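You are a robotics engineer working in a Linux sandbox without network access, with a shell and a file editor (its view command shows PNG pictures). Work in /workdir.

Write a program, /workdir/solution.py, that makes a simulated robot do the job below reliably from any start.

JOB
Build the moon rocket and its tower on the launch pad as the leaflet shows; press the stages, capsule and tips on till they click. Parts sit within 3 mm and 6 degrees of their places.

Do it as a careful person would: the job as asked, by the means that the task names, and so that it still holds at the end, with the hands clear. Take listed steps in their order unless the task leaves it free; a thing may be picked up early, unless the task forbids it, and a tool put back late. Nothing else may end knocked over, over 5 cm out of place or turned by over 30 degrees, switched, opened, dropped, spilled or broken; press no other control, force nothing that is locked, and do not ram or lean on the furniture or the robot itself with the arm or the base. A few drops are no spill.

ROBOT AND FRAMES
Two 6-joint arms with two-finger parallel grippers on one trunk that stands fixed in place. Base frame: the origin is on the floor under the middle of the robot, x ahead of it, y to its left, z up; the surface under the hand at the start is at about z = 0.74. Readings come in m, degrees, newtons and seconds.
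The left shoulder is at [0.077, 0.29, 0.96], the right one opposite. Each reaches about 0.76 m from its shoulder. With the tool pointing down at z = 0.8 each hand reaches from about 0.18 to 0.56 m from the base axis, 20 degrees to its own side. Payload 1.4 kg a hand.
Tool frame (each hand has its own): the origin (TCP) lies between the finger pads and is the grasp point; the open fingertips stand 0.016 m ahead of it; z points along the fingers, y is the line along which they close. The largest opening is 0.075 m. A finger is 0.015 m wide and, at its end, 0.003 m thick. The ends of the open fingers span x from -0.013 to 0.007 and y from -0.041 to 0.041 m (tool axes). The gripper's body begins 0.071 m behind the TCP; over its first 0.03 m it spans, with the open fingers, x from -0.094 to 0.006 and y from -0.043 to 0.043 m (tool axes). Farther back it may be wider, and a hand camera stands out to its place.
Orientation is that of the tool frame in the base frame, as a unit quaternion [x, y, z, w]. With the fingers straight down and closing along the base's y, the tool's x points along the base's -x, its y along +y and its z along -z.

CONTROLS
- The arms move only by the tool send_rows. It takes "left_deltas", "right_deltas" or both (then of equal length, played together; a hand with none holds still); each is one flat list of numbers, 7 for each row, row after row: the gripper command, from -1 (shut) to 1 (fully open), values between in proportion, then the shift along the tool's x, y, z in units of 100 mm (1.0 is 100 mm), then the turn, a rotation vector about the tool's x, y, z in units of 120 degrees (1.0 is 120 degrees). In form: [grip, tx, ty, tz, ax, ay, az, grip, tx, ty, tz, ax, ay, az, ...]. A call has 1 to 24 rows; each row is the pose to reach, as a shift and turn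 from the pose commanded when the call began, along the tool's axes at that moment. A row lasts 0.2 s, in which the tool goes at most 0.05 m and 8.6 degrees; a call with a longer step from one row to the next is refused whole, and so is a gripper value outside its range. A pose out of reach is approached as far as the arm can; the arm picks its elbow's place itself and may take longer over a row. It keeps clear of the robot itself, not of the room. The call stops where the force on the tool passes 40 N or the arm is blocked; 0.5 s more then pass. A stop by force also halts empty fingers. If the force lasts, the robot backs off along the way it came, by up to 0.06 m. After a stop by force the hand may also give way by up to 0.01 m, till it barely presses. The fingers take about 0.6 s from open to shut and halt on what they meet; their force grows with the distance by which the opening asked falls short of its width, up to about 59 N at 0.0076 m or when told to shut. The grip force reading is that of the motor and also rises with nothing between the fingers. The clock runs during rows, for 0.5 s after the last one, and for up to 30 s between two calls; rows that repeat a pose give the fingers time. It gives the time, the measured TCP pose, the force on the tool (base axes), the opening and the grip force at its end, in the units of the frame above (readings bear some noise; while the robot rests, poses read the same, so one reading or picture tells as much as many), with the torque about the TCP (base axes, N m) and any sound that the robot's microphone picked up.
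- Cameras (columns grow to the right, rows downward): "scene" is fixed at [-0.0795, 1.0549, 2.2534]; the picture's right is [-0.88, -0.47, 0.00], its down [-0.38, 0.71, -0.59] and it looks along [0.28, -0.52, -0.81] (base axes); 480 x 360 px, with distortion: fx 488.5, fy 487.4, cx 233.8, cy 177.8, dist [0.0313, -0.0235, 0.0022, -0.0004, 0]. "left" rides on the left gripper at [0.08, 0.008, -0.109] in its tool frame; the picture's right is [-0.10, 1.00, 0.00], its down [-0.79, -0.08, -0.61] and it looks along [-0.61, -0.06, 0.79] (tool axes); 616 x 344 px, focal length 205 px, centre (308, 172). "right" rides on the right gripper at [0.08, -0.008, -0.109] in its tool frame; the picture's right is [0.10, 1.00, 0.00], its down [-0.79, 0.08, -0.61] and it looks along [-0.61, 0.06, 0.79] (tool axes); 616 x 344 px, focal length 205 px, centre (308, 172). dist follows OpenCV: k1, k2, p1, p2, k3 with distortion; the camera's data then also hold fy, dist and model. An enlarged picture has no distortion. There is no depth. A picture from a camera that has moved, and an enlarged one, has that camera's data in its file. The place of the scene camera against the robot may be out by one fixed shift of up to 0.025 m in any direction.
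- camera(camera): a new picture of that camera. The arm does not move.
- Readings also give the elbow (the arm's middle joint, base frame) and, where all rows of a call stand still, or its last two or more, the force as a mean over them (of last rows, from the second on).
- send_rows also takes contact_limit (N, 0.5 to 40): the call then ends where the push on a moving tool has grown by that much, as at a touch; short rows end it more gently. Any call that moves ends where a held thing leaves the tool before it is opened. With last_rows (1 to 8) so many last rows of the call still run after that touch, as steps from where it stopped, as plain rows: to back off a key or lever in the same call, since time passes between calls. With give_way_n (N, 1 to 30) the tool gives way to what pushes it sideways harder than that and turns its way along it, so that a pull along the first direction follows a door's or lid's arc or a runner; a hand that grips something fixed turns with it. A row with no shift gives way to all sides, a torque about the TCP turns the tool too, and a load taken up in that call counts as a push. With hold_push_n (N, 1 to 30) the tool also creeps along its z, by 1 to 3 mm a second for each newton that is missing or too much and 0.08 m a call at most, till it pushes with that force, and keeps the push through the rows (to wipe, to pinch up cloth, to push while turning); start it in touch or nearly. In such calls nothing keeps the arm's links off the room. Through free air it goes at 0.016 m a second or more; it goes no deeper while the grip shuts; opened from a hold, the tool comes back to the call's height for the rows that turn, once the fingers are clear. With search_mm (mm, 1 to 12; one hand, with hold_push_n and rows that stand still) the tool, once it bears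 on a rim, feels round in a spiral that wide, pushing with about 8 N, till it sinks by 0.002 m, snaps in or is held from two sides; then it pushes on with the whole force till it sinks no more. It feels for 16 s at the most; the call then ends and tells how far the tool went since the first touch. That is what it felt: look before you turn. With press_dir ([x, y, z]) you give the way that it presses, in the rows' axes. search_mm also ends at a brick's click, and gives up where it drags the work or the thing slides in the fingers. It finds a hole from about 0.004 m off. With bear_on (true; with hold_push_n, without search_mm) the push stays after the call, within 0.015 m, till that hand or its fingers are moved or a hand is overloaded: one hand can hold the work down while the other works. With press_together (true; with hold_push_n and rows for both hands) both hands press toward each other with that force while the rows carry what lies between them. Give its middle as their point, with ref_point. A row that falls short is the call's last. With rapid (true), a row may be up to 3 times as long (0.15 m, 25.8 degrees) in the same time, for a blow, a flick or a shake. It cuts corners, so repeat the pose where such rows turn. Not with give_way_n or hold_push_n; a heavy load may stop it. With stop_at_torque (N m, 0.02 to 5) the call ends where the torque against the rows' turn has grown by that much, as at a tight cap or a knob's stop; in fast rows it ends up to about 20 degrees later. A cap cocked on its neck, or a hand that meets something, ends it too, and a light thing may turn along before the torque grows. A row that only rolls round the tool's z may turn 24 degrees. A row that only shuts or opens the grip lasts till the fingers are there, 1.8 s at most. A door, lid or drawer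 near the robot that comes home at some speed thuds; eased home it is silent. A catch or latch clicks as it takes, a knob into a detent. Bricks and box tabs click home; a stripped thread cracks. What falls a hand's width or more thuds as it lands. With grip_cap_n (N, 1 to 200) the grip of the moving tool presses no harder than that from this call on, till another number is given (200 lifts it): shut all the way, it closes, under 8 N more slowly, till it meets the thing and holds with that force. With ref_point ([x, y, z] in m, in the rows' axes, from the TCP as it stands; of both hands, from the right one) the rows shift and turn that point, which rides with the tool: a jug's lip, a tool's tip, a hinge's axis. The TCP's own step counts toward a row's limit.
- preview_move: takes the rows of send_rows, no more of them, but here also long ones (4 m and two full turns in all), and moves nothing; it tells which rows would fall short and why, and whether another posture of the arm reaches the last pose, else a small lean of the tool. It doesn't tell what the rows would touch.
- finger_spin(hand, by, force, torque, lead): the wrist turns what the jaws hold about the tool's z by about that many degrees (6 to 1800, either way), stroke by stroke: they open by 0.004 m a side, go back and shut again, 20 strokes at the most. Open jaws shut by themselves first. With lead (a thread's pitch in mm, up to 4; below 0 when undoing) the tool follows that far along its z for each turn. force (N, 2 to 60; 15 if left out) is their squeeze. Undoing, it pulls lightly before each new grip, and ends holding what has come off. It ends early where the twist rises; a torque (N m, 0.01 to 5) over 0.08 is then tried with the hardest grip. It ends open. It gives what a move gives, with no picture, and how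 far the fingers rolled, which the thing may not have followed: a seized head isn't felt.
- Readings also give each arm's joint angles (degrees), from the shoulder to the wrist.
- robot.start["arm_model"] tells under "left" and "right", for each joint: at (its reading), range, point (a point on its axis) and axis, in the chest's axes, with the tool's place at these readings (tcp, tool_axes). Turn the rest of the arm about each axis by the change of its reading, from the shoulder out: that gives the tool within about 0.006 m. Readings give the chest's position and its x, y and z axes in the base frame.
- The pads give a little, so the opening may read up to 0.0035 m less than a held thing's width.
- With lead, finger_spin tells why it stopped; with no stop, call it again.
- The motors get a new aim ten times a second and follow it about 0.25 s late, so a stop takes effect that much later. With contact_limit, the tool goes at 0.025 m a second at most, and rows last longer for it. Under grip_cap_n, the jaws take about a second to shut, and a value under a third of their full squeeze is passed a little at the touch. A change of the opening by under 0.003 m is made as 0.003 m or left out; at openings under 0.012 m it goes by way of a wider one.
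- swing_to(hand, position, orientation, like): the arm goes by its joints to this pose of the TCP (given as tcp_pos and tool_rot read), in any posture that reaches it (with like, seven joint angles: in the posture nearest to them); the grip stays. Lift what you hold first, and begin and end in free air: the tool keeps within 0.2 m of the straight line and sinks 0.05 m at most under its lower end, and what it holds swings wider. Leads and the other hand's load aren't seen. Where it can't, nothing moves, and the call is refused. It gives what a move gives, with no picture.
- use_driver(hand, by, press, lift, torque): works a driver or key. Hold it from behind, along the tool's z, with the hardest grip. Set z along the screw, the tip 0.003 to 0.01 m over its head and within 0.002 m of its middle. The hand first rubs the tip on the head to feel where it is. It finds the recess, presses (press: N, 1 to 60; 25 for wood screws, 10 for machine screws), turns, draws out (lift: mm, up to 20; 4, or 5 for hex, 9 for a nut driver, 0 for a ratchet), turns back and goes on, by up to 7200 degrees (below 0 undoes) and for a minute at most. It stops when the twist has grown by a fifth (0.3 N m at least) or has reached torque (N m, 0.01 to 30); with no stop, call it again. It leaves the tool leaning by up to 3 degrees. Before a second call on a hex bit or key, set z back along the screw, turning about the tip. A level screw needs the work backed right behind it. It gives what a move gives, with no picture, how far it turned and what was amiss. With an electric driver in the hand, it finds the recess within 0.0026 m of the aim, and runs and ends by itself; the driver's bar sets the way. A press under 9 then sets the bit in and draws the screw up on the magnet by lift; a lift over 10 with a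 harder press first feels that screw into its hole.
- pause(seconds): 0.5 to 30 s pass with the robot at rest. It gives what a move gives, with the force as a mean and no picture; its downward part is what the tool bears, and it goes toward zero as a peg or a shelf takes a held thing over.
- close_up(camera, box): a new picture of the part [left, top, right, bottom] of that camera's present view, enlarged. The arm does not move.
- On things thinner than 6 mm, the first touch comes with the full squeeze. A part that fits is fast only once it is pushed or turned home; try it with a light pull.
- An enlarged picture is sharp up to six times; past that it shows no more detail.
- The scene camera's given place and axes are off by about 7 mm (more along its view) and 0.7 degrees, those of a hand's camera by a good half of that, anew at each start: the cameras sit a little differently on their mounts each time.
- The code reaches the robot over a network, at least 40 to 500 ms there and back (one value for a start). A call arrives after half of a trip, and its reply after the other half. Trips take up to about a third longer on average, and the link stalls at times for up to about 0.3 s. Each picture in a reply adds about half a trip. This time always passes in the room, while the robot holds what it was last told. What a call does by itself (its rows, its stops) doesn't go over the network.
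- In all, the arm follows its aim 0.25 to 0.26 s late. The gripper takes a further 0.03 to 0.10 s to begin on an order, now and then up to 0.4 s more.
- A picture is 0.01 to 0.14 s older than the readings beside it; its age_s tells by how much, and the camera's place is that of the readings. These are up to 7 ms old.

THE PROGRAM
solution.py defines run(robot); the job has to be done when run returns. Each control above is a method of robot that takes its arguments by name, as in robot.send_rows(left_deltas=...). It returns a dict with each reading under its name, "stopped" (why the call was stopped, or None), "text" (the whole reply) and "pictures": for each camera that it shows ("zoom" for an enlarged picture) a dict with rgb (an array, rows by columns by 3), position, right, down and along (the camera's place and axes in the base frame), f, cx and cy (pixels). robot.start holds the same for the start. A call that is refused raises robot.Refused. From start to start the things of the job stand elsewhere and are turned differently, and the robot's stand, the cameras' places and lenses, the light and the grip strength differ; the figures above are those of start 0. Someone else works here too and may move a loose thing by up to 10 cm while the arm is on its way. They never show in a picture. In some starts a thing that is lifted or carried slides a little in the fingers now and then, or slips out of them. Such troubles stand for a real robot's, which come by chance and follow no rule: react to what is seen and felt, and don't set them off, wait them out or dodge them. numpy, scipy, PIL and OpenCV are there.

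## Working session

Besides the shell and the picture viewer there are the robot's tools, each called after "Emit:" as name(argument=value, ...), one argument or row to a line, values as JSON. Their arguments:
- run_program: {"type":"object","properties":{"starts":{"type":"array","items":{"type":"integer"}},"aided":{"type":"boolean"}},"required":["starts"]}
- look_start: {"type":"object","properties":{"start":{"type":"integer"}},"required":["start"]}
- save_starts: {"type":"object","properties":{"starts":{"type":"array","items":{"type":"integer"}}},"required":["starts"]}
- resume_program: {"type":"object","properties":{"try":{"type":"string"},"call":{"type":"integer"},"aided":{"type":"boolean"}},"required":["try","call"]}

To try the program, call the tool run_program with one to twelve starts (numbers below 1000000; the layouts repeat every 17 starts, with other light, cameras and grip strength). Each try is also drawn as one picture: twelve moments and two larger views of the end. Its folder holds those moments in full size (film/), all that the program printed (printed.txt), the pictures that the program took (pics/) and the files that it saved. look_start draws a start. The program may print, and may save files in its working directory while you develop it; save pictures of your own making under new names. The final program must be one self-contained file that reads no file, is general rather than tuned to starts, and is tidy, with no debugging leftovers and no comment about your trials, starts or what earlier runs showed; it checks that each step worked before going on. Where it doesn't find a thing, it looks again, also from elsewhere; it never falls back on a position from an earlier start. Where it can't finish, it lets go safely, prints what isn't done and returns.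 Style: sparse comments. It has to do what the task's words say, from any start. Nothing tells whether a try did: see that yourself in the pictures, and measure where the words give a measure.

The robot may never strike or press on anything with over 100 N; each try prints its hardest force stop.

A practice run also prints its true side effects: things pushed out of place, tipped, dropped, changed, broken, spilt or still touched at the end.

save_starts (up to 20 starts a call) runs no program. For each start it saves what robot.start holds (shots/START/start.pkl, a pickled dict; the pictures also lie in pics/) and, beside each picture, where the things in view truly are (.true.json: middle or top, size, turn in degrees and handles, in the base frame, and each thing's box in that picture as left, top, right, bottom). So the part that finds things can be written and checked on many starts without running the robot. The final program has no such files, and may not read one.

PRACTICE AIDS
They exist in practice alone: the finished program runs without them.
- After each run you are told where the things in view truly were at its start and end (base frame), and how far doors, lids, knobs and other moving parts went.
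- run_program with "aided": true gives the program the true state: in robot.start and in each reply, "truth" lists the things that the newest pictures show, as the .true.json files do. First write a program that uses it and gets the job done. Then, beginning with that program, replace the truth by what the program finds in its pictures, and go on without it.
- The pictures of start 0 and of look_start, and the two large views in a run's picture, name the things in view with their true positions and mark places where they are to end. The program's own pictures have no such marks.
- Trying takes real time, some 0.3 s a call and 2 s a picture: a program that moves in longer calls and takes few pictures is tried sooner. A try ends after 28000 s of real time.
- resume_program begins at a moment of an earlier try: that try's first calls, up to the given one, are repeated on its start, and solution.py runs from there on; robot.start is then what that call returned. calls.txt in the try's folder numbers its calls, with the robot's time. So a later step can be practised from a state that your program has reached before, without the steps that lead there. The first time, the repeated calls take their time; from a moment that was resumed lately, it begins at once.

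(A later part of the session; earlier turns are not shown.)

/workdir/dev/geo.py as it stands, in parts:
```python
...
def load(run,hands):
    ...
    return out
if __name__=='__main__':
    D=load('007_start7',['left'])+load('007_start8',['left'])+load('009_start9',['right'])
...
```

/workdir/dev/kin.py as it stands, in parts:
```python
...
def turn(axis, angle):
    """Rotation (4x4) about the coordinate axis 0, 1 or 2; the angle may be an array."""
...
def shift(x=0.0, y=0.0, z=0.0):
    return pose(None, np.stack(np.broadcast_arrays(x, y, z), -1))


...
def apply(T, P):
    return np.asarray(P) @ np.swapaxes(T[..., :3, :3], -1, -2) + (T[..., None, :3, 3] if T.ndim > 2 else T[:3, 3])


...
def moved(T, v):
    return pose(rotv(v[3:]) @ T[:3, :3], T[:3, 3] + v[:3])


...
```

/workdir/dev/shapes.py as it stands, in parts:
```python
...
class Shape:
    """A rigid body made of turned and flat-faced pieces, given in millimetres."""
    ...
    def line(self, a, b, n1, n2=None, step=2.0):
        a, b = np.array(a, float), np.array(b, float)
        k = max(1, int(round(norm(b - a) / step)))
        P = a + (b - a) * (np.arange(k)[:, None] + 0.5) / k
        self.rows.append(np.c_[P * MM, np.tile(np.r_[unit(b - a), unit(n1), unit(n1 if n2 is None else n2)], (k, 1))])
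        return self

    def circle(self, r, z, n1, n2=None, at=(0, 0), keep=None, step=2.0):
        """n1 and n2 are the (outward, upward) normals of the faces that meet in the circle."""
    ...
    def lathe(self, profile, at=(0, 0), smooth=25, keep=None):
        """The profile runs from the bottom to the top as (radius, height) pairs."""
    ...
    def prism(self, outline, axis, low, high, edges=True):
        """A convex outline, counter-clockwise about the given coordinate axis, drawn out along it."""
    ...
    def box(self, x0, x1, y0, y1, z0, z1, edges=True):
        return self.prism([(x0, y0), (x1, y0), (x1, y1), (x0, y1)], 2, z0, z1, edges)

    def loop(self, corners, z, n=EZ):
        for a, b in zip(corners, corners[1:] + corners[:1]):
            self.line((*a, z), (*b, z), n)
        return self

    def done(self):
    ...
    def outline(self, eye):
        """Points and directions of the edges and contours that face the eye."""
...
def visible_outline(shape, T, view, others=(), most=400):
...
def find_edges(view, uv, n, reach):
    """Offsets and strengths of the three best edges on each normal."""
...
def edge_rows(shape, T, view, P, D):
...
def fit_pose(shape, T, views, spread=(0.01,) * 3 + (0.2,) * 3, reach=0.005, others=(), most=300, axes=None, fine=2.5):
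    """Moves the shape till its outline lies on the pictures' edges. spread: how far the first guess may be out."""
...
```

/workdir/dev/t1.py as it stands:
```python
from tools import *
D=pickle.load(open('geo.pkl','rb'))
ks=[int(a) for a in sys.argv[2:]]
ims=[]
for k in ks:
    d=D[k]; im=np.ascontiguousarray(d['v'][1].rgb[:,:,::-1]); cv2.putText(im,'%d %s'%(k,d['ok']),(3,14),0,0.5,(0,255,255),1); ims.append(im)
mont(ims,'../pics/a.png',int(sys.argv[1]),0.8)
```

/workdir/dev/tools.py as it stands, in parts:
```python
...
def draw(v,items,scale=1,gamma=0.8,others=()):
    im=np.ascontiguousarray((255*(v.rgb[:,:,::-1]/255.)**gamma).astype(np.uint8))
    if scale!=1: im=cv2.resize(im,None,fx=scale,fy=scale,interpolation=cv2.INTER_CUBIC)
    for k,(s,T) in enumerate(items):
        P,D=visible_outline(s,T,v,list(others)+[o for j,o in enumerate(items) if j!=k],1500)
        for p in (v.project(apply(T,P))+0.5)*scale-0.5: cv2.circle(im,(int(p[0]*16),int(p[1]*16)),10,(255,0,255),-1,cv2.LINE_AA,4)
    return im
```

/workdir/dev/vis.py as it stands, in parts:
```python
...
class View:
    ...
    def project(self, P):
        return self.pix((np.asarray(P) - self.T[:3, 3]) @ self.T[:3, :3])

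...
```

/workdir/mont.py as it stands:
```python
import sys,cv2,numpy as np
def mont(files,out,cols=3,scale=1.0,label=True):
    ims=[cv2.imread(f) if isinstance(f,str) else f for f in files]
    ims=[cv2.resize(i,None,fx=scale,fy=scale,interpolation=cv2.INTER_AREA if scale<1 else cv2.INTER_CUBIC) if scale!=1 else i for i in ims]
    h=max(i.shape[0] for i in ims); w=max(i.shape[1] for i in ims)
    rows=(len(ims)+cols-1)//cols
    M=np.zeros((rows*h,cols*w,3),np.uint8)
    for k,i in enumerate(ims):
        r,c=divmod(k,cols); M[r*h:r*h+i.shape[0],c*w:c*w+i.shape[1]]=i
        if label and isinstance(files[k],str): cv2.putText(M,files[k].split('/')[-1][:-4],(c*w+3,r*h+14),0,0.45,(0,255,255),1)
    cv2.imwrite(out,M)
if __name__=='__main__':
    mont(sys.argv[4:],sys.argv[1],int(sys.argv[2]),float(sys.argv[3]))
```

View /workdir/pics/b.png

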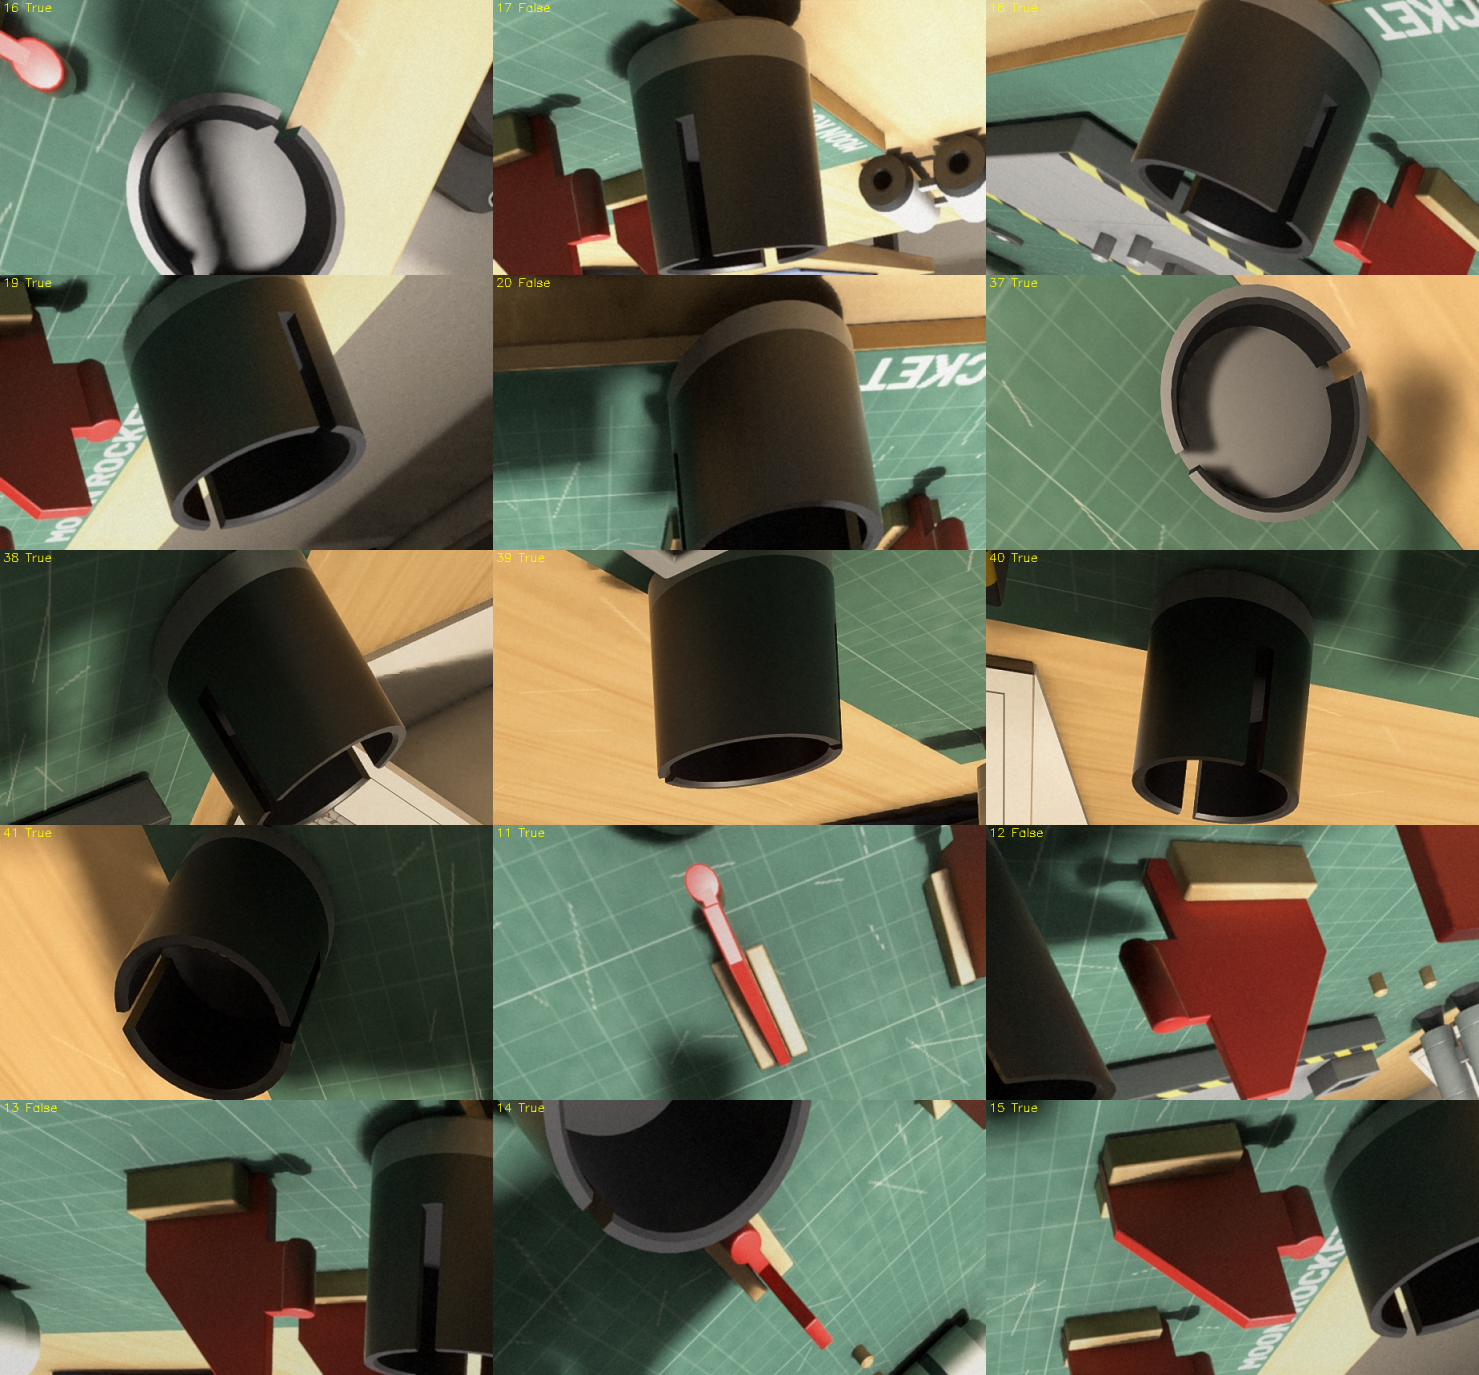

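View /workdir/pics/a.png

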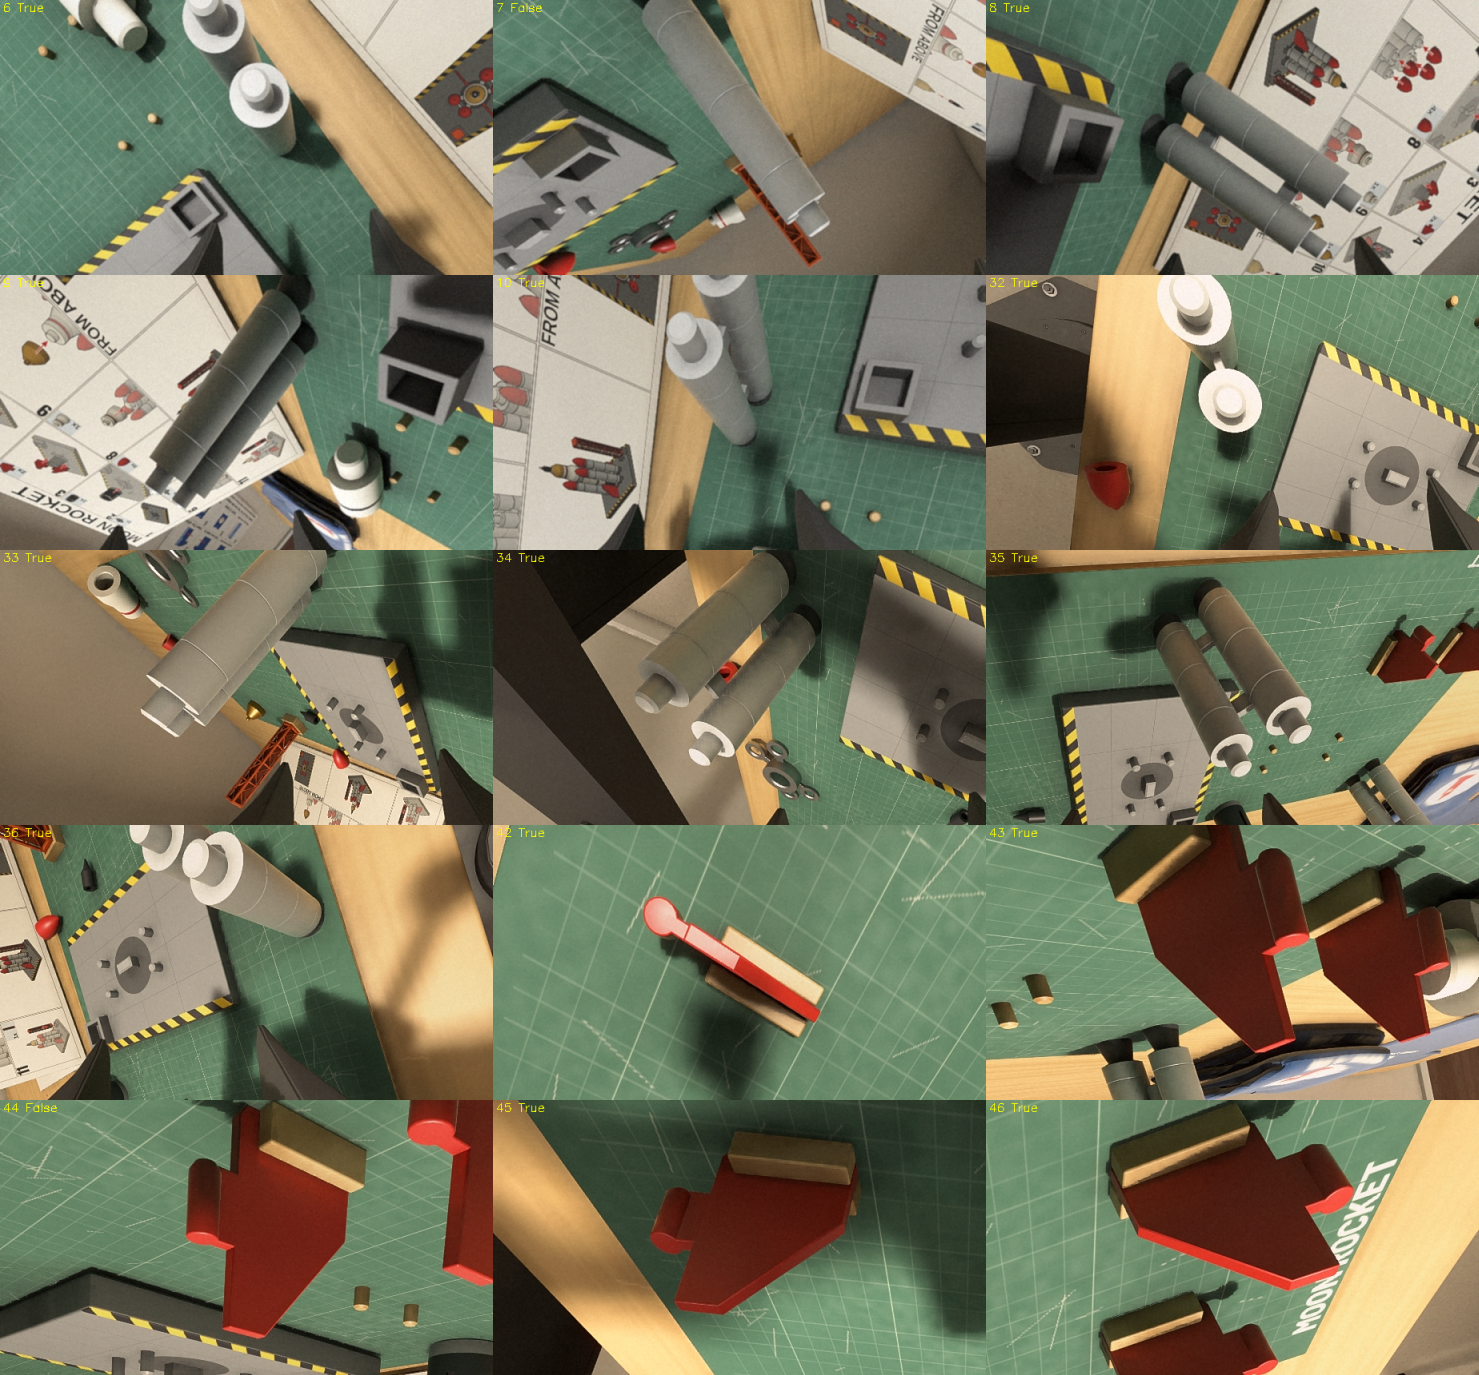

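```bash
cd /workdir/dev; python t1.py 3 21 22 23 24 25 47 48 49 50 51 57 58 59 60 61; cp ../pics/a.png ../pics/b.png; python t1.py 4 52 53 54 55 56 62 63 64 65 66 67 68 69 70 71 72 73 74 75 76 77 78 79 80
```

```text
(no output)
```

View /workdir/pics/b.png

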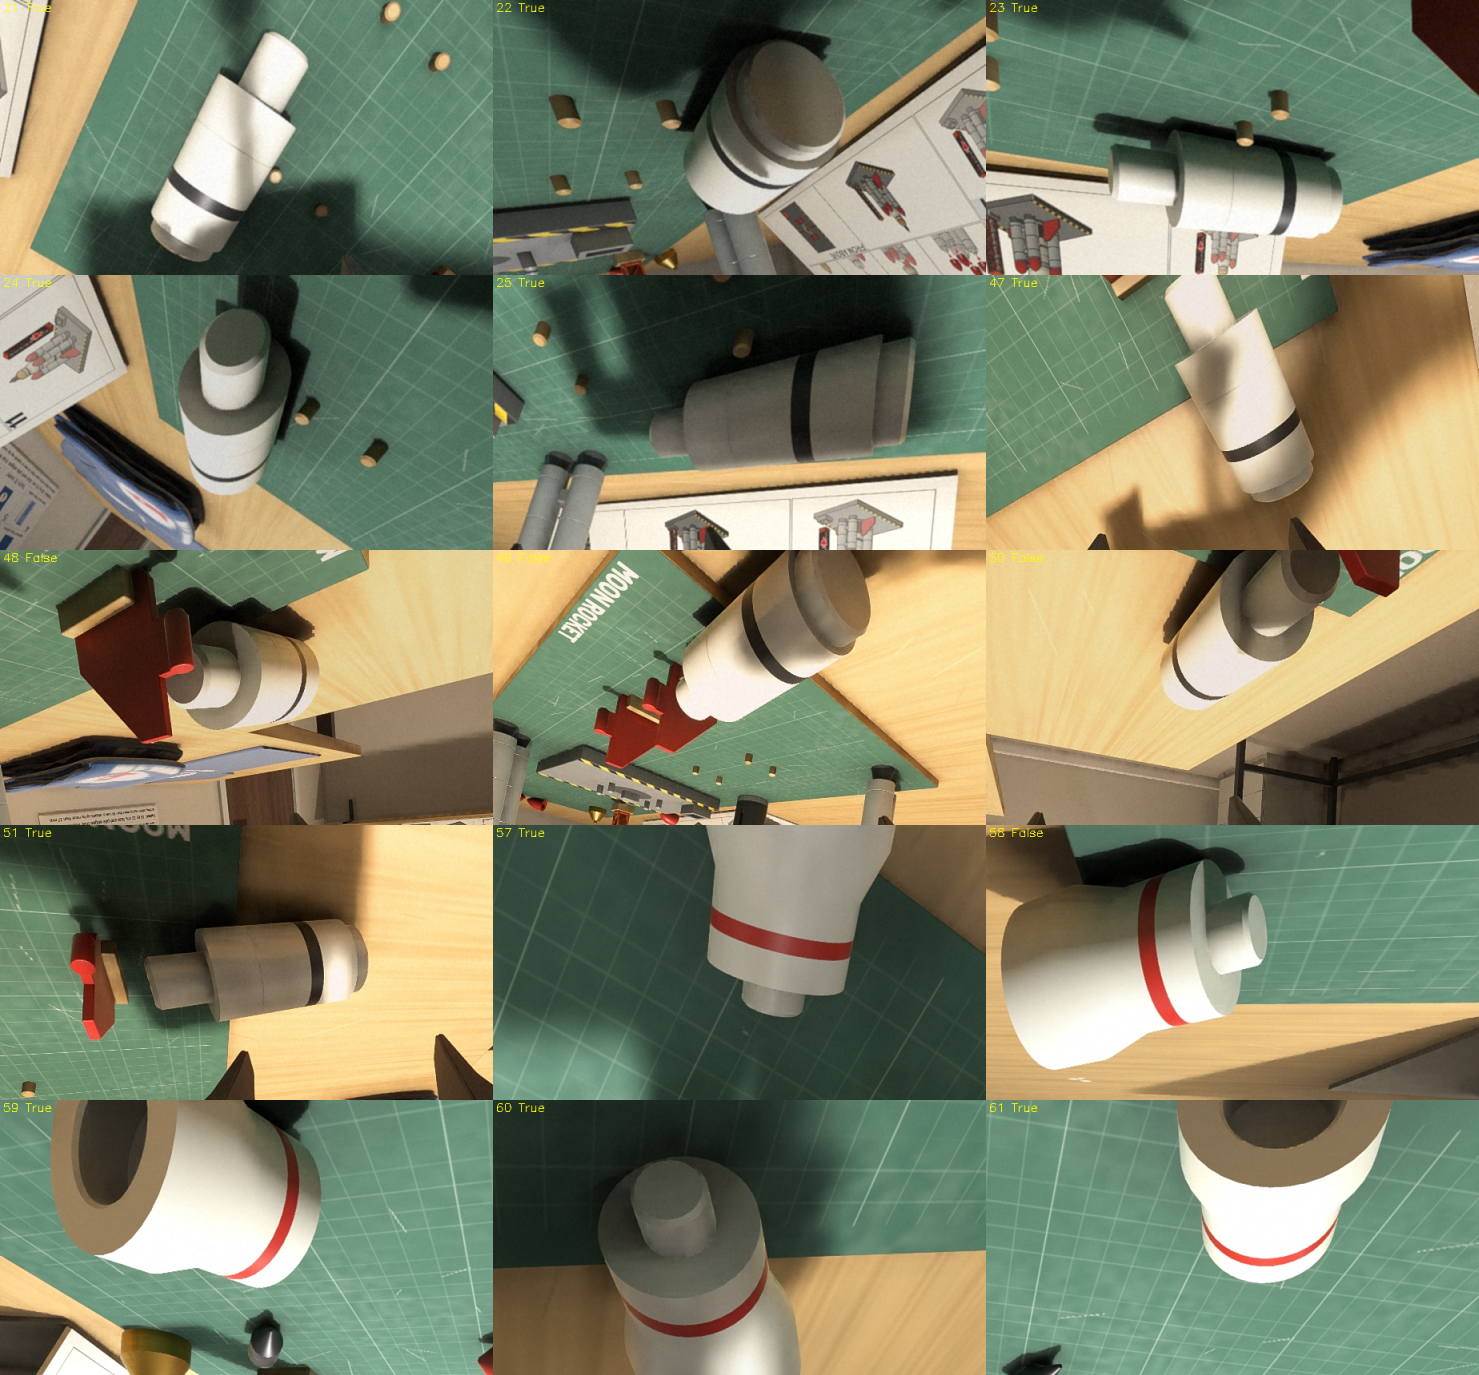

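View /workdir/pics/a.png

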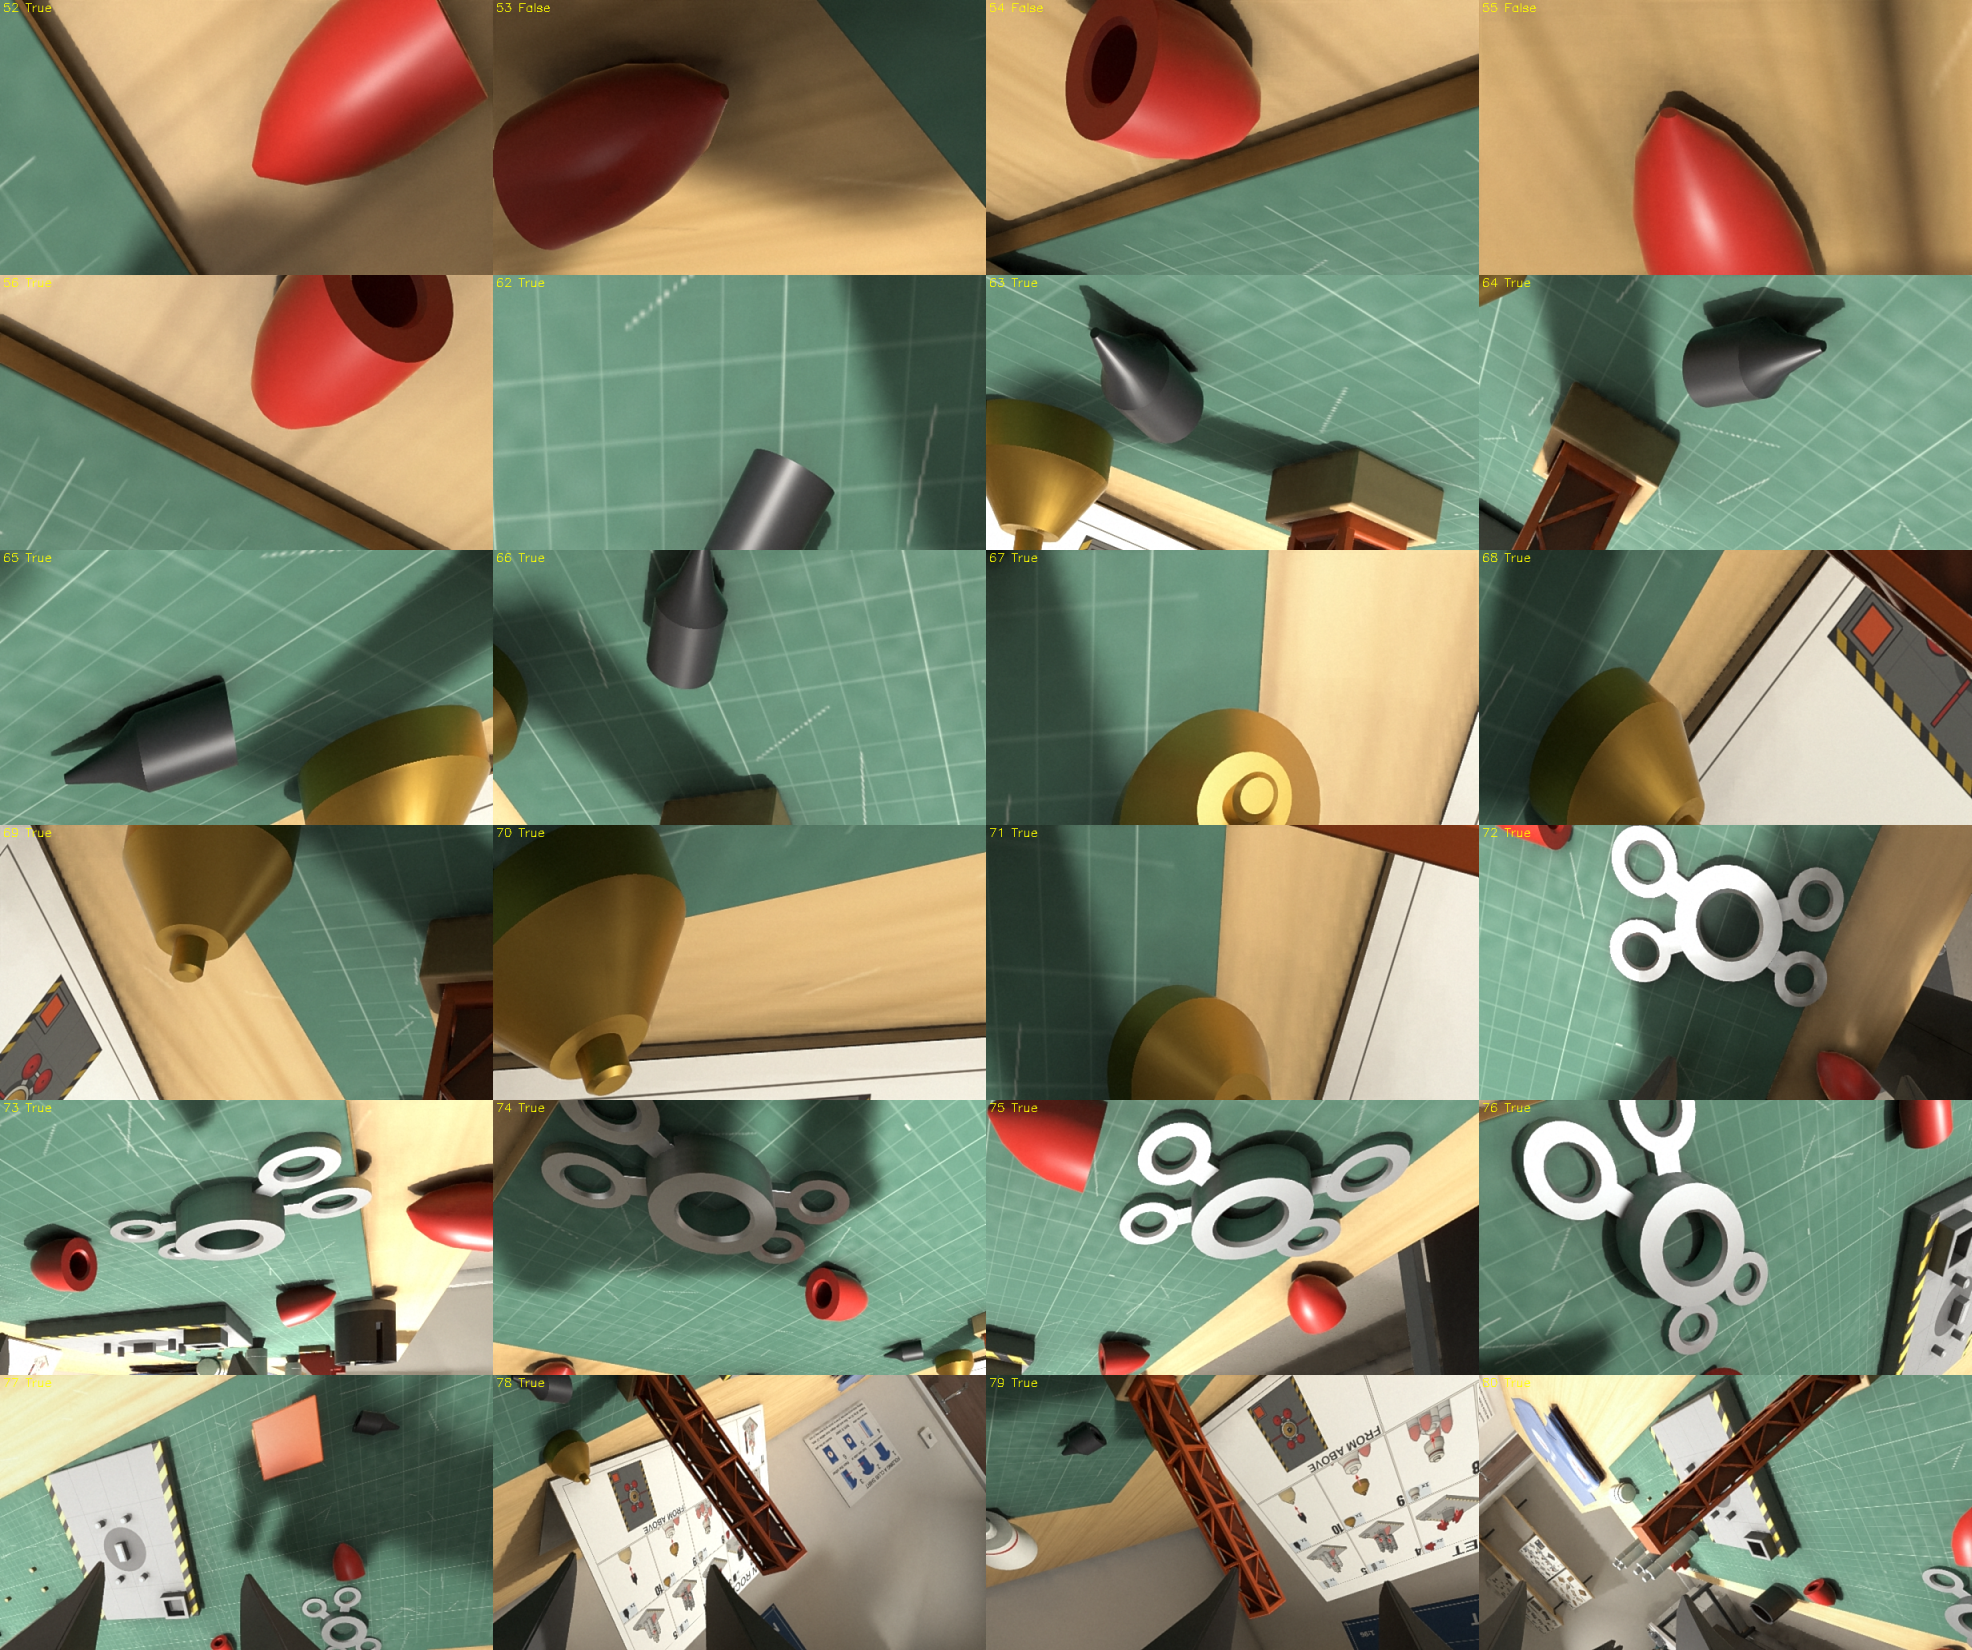

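```bash
cd /workdir/dev; cat > dims.py <<'E'
from shapes import *
UP, DOWNWARD, OUT = (0, 1), (0, -1), (1, 0)
class NS:
    def __init__(s,d): s.__dict__.update(d)
def peg(r,z0,z1,c): return [(r,z0),(r,z1-c),(r-c,z1)]
def pad(d):
    h=d.h
    s = Shape().box(-100, 100, -75, 75, 0, h)
    for x in (-d.px, d.px):
        for y in (-d.py, d.py):
            s.lathe(peg(d.pr,h,d.ph,d.pc), (x, y))
    s.box(-d.kx, d.kx, -d.ky, d.ky, h, d.kh)
    s.circle(d.disc, h, UP)
    x,y,o,i=d.sx,d.sy,d.so,d.si
    s.box(x-o,x+o,y-o,y+o,h,32)
    s.loop([(x-i,y-i),(x+i,y-i),(x+i,y+i),(x-i,y+i)],32)
    for y in (-d.st,d.st): s.line((-100,y,h),(100,y,h),EZ)
    return s.done()
def tail(d):
    off=lambda P:(np.abs(P[:,0])>d.w)|(P[:,2]<d.sz)
    s=Shape().lathe([(22,0),(22,48)],keep=off).circle(22,d.band,OUT).circle(d.ri,48,UP,keep=off)
    for y in (-1,1):
        for x in (-d.w,d.w):
            s.line((x,y*21.85,d.sz),(x,y*21.85,48),(0,y,0)).line((x,y*21.85,48),(x,y*d.ri,48),EZ,step=1)
        s.line((-d.w,y*21.9,d.sz),(d.w,y*21.9,d.sz),(0,y,0),step=1)
    return s.done()
def fin(d):
    s=Shape().prism([(d.y0,0),(26,0),(26,d.z1),(d.y1,55),(d.y0,55)],0,-d.t,d.t)
    s.lathe([(4,d.b0),(4,d.b1)],(0,-22))
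    s.box(-d.t,d.t,-19,d.y0,d.b0,d.b1,False)
    for x in (-1,1):
        for z,n in ((d.b0,-EZ),(d.b1,EZ)): s.line((x*d.t,-18.5,z),(x*d.t,d.y0,z),x*EX,n)
    for a,b in ((-d.h1,-d.h0),(d.h0,d.h1)): s.box(a,b,d.hy0,d.hy1,0,d.hz)
    return s.done()
def booster(d):
    s=Shape()
    for y in (-17,17):
        s.lathe([(d.n0,0),(d.n1,d.nz),(12.5,d.nz),(12.5,d.top),*peg(d.pr,d.top,137,d.pc)],(0,y))
    return s.done()
def first(d):
    s=Shape().lathe([(d.r0-d.c0,0),(d.r0,d.c0),(d.r0,d.z0),(22,d.z0),(22,d.z1),*peg(d.r1,d.z1,110,d.c1)])
    return s.circle(22,d.b0,OUT).circle(22,d.b1,OUT).done()
def second(d):
    s=Shape().lathe([(22,0),(22,d.z0),(d.r,d.z1),(d.r,d.z2),*peg(d.pr,d.z2,55,d.pc)])
    return s.circle(d.r,d.b0,OUT).circle(d.r,d.b1,OUT).circle(d.hole,0,DOWNWARD).done()
def capsule(d):
    return Shape().lathe([(17.5,0),(17.5,d.z0),(d.r,d.z1),*peg(d.pr,d.z1,34,d.pc)],smooth=20).done()
def spike(d):
    return Shape().lathe([(d.r0,0),(d.r0,d.z0),(d.r1,d.z1),(d.r2,31)],smooth=30).done()
def tip(d):
    return Shape().lathe([(12.5,0),(d.r1,7),(d.r2,14),(d.r3,21),(d.r4,28),(d.r5,35)]).circle(d.hole,0,DOWNWARD).done()
def yoke(d):
    s=Shape().lathe([(d.r,0),(d.r,14)]).circle(d.ri,14,UP).circle(d.ri,0,DOWNWARD)
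    for x in (-36,36):
        for y in (-17,17):
            s.lathe([(12.5,d.z0),(12.5,d.z1)],(x,y)).circle(d.si,d.z1,UP,at=(x,y)).circle(d.si,d.z0,DOWNWARD,at=(x,y))
    return s.done()
def tower(d):
    return Shape().box(-11,11,-11,11,0,170).box(-d.w,d.w,-d.w,d.w,0,d.h).done()
DIM=dict(pad=dict(h=16,px=36,py=17,pr=4,ph=28,pc=1.2,kx=12,ky=6,kh=26,disc=28,sx=78,sy=53,so=17,si=12.5,st=66),
 tail=dict(w=2.5,sz=15,band=7,ri=19.5),
 fin=dict(y0=-14,z1=18,y1=-4,t=2,b0=16,b1=32,h0=2.5,h1=7,hy0=-4,hy1=26,hz=10),
 booster=dict(n0=11,n1=8,nz=10,top=122,pr=6,pc=1),
 first=dict(r0=18,c0=2,z0=12,z1=82,r1=12.5,c1=2,b0=30,b1=36),
 second=dict(z0=16,r=17.5,z1=26,z2=46,pr=7,pc=1,b0=34,b1=39,hole=13.5),
 capsule=dict(z0=8,r=7.5,z1=27,pr=3.3,pc=0.8),
 spike=dict(r0=7.5,z0=15,r1=3,z1=21,r2=1),
 tip=dict(r1=12.2,r2=11.3,r3=9.5,r4=6.3,r5=1.2,hole=7),
 yoke=dict(r=22,ri=14,z0=5,z1=9,si=7.5),
 tower=dict(w=16,h=14))
make=lambda k,d=None: globals()[k](NS(DIM[k] if d is None else d))
GROUPS=dict(pad=[range(0,6),range(26,32)],booster=[range(6,11),range(32,37)],fin=[range(11,16),range(42,47)],tail=[range(16,21),range(37,42)],first=[range(21,26),range(47,52)],
  tip=[range(52,57)],second=[range(57,62)],spike=[range(62,67)],capsule=[range(67,72)],yoke=[range(72,77)],tower=[range(77,82)])
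E
cat > t2.py <<'E'
from tools import *
from dims import *
D=pickle.load(open('geo.pkl','rb'))
rng=np.random.default_rng(0); P={}
for kind,groups in GROUPS.items():
    s=make(kind)
    for g in groups:
        t=D[g[0]]['thing']; vs=[D[k]['v'][1] for k in g if D[k]['ok']]
        t0=time.time(); res=[]
        for i in range(40):
            yaw=rad(t['yaw']) if t['tilt']<45 else rng.uniform(0,2*np.pi)
            if kind in('tail','fin') : yaw+=np.pi/2*(i%4)
            T=shift(*(t['centre']+rng.normal(size=3)*[0.01,0.01,0]))@turn(2,yaw)@turn(1,rad(t['tilt']))@shift(*-s.middle)
            f=fit_pose(s,T,vs,(0.02,0.02,0.002,0.03,0.03,0.4 if t['tilt']>45 else 0.05),0.012,most=150); res.append(f)
        res.sort(key=lambda f:-f.score*f.count**0.2); f=res[0]
        print(kind,g,'%.2f %.2f %.2f'%(f.score,res[1].score,res[5].score),(apply(f.T,s.middle)-t['centre'])*1000,deg(np.arctan2(f.T[1,0],f.T[0,0])).round(1),t['yaw'],'%.2fs'%((time.time()-t0)/40))
        P[kind,g[0]]=f.T
pickle.dump(P,open('poses.pkl','wb'))
E
python t2.py
```

```text
pad range(0, 6) 0.54 0.54 0.53 [10.39  8.11  1.67] -0.1 -1.0 0.02s
pad range(26, 32) 0.60 0.60 0.60 [-1.76 -0.02  1.75] -2.7 -3.0 0.03s
booster range(6, 11) 0.61 0.61 0.61 [ 9.2  12.13  0.42] 173.4 172.0 0.03s
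booster range(32, 37) 0.53 0.53 0.52 [-1.47  0.46  0.58] 34.0 34.0 0.03s
fin range(11, 16) 0.35 0.33 0.28 [6.64 6.91 2.42] -90.2 -91.0 0.02s
fin range(42, 47) 0.37 0.37 0.31 [-1.48  0.34  0.14] -90.4 -90.0 0.02s
tail range(16, 21) 0.49 0.49 0.45 [ 6.27  6.03 -0.04] -2.8 -4.0 0.02s
tail range(37, 42) 0.46 0.46 0.45 [-1.83  0.06  0.91] -106.7 -107.0 0.03s
first range(21, 26) 0.41 0.34 0.17 [ 5.5  11.2  -0.25] 95.1 2.0 0.03s
first range(47, 52) 0.28 0.24 0.21 [0.94 1.51 0.91] -82.0 92.0 0.01s
tip range(52, 57) 0.42 0.42 0.20 [-5.2  -7.6   0.29] -89.6 150.0 0.01s
second range(57, 62) 0.56 0.12 0.11 [ -3.64 -10.71  -0.12] -70.6 163.0 0.03s
spike range(62, 67) 0.35 0.18 0.16 [9.23 1.44 0.36] 48.2 -28.0 0.03s
capsule range(67, 72) 0.51 0.51 0.51 [  1.2  -14.98   0.03] 97.0 97.0 0.03s
yoke range(72, 77) 0.36 0.36 0.36 [ 2.24 -5.89 -0.05] 12.6 14.0 0.03s
tower range(77, 82) 0.68 0.68 0.68 [  3.15 -12.78  -0.31] -89.6 -88.0 0.02s
```

```bash
cd /workdir/dev; cat > fitdims.py <<'E'
from tools import *
from dims import *
from scipy.spatial import cKDTree
def fit_dims(mk,d,obs,reaches=(2.5,2,1.5,1.2,1,0.8,0.6,0.5,0.4,0.3,0.3),sd=2.0,pv=(0.0005,)*3+(0.003,)*3,fixed=()):
    """obs: list of groups [T,[ [views sharing a camera pose], ...]]"""
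    d=dict(d); d0=dict(d); keys=[k for k in d if k not in fixed]; nk=len(keys)
    nv=sum(len(o[1]) for o in obs); N=nk+6*len(obs)+6*nv; X=np.zeros((nv,6))
    for reach in reaches:
        s=mk(d); ps=[mk({**d,k:d[k]+0.003}) for k in keys]
        data=[]; iv=0
        for ig,(T0,vss) in enumerate(obs):
            for vs in vss:
                T=moved(T0@shift(*s.middle),X[iv])@shift(*-s.middle)
                for v in vs:
                    P,Dd=visible_outline(s,T,v,(),700)
                    if len(P)<6: continue
                    uv,n,rows,w=edge_rows(s,T,v,P,Dd); eye=apply(inv(T),v.T[:3,3])
                    J=np.zeros((len(P),N))
                    for j,p in enumerate(ps):
                        Q,E=p.outline(eye); dist,i=cKDTree(np.c_[Q,np.abs(E)*0.002]).query(np.c_[P,np.abs(Dd)*0.002])
                        J[:,j]=np.where(dist<2e-5,((v.project(apply(T,Q[i]))-uv)*n).sum(1)/0.003,0)
                    J[:,nk+6*ig:nk+6*ig+6]=rows; a=nk+6*len(obs)+6*iv; J[:,a:a+6]=rows
                    px=max(2.0,reach*0.001*v.f/norm(apply(T,s.middle)-v.T[:3,3]))
                    o,p=find_edges(v,uv,n,px); data.append((J,o,p,np.full(len(P),px),w))
                iv+=1
        J,o,p,px,w0=map(np.concatenate,zip(*data))
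        prior=np.r_[[sd**-2]*nk,[1e4]*(6*len(obs)),np.tile(np.array(pv)**-2.,nv)]
        back=np.r_[[d0[k]-d[k] for k in keys],np.zeros(6*len(obs)),-X.ravel()]; x=np.zeros(N)
        for nar in (0.6,0.45,0.35,0.3):
            sg=px*nar; like=p*np.exp(-0.5*((o-(J@x)[:,None])/sg[:,None])**2); tot=like.sum(1)
            w=w0*tot/(tot+0.15)/(sg**2+0.5)/6
            H=np.diag(prior)+(J.T*w)@J; x=np.linalg.solve(H,prior*back+J.T@(w*(like*o).sum(1)/(tot+1e-9)))
        for j,k in enumerate(keys): d[k]+=x[j]
        for ig,ob in enumerate(obs): ob[0]=moved(ob[0]@shift(*s.middle),x[nk+6*ig:nk+6*ig+6])@shift(*-s.middle)
        X+=x[nk+6*len(obs):].reshape(-1,6)
    e=np.sqrt(np.diag(np.linalg.inv(H)))
    print(' '.join('%s=%.2f(%.2f)'%(k,d[k],e[j]) for j,k in enumerate(keys)),'| hit %.2f'%np.average(tot,weights=w0))
    s=mk(d); Ts=[]; iv=0
    for T0,vss in obs:
        for vs in vss: Ts.append((vs,moved(T0@shift(*s.middle),X[iv])@shift(*-s.middle))); iv+=1
    return d,Ts
def crop(v,s,T,size=380):
    uv=v.project(apply(T,s.points)); a=np.maximum(uv.min(0)-8,0).astype(int); b=np.minimum(uv.max(0)+8,(v.w,v.h)).astype(int)
    k=size/max(b-a); im=draw(v,[(s,T)],k,0.6); return im[int(a[1]*k):int(b[1]*k),int(a[0]*k):int(b[0]*k)]
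if __name__=='__main__':
    D=pickle.load(open('geo.pkl','rb')); P=pickle.load(open('poses.pkl','rb')); ims=[]
    for kind in sys.argv[1:]:
        obs=[[P[kind,g[0]],[D[k]['v'][1:] for k in g if D[k]['ok']]] for g in GROUPS[kind]]
        print(kind,end=': '); d,Ts=fit_dims(lambda d:make(kind,d),DIM[kind],obs); s=make(kind,d)
        print('   z0',[(apply(o[0],s.middle)*1000).round(1)[2] for o in obs],[deg(np.arccos(o[0][2,2])).round(1) for o in obs])
        ims+=[crop(vs[-1],s,T) for vs,T in Ts[::max(1,len(Ts)//4)][:4]]
    mont(ims,'../pics/a.png',4)
E
python fitdims.py pad tail fin booster
```

```text
pad: h=18.39(0.05) px=36.21(0.02) py=17.09(0.02) pr=3.97(0.02) ph=29.88(0.06) pc=-0.04(0.02) kx=11.09(0.04) ky=5.10(0.03) kh=28.93(0.07) disc=28.26(0.02) sx=78.44(0.05) sy=50.41(0.04) so=15.96(0.03) si=12.50(2.00) st=66.35(0.04) | hit 0.62
   z0 [np.float64(762.6), np.float64(762.8)] [np.float64(0.0), np.float64(0.0)]
tail: w=2.24(0.04) sz=14.67(0.19) band=7.91(0.07) ri=19.90(0.04) | hit 0.68
   z0 [np.float64(771.8), np.float64(772.1)] [np.float64(0.1), np.float64(0.0)]
fin: y0=-13.10(0.08) z1=22.38(0.19) y1=-1.63(0.16) t=1.95(0.03) b0=17.39(0.17) b1=34.78(0.11) h0=2.76(0.07) h1=8.61(0.05) hy0=-4.21(0.15) hy1=25.96(0.09) hz=9.37(0.09) | hit 0.61
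   z0 [np.float64(775.4), np.float64(775.5)] [np.float64(0.2), np.float64(0.3)]
booster: n0=10.96(0.06) n1=6.38(0.28) nz=13.83(0.10) top=122.03(0.05) pr=5.99(0.02) pc=1.49(0.03) | hit 0.65
   z0 [np.float64(816.6), np.float64(816.7)] [np.float64(0.0), np.float64(0.1)]
```

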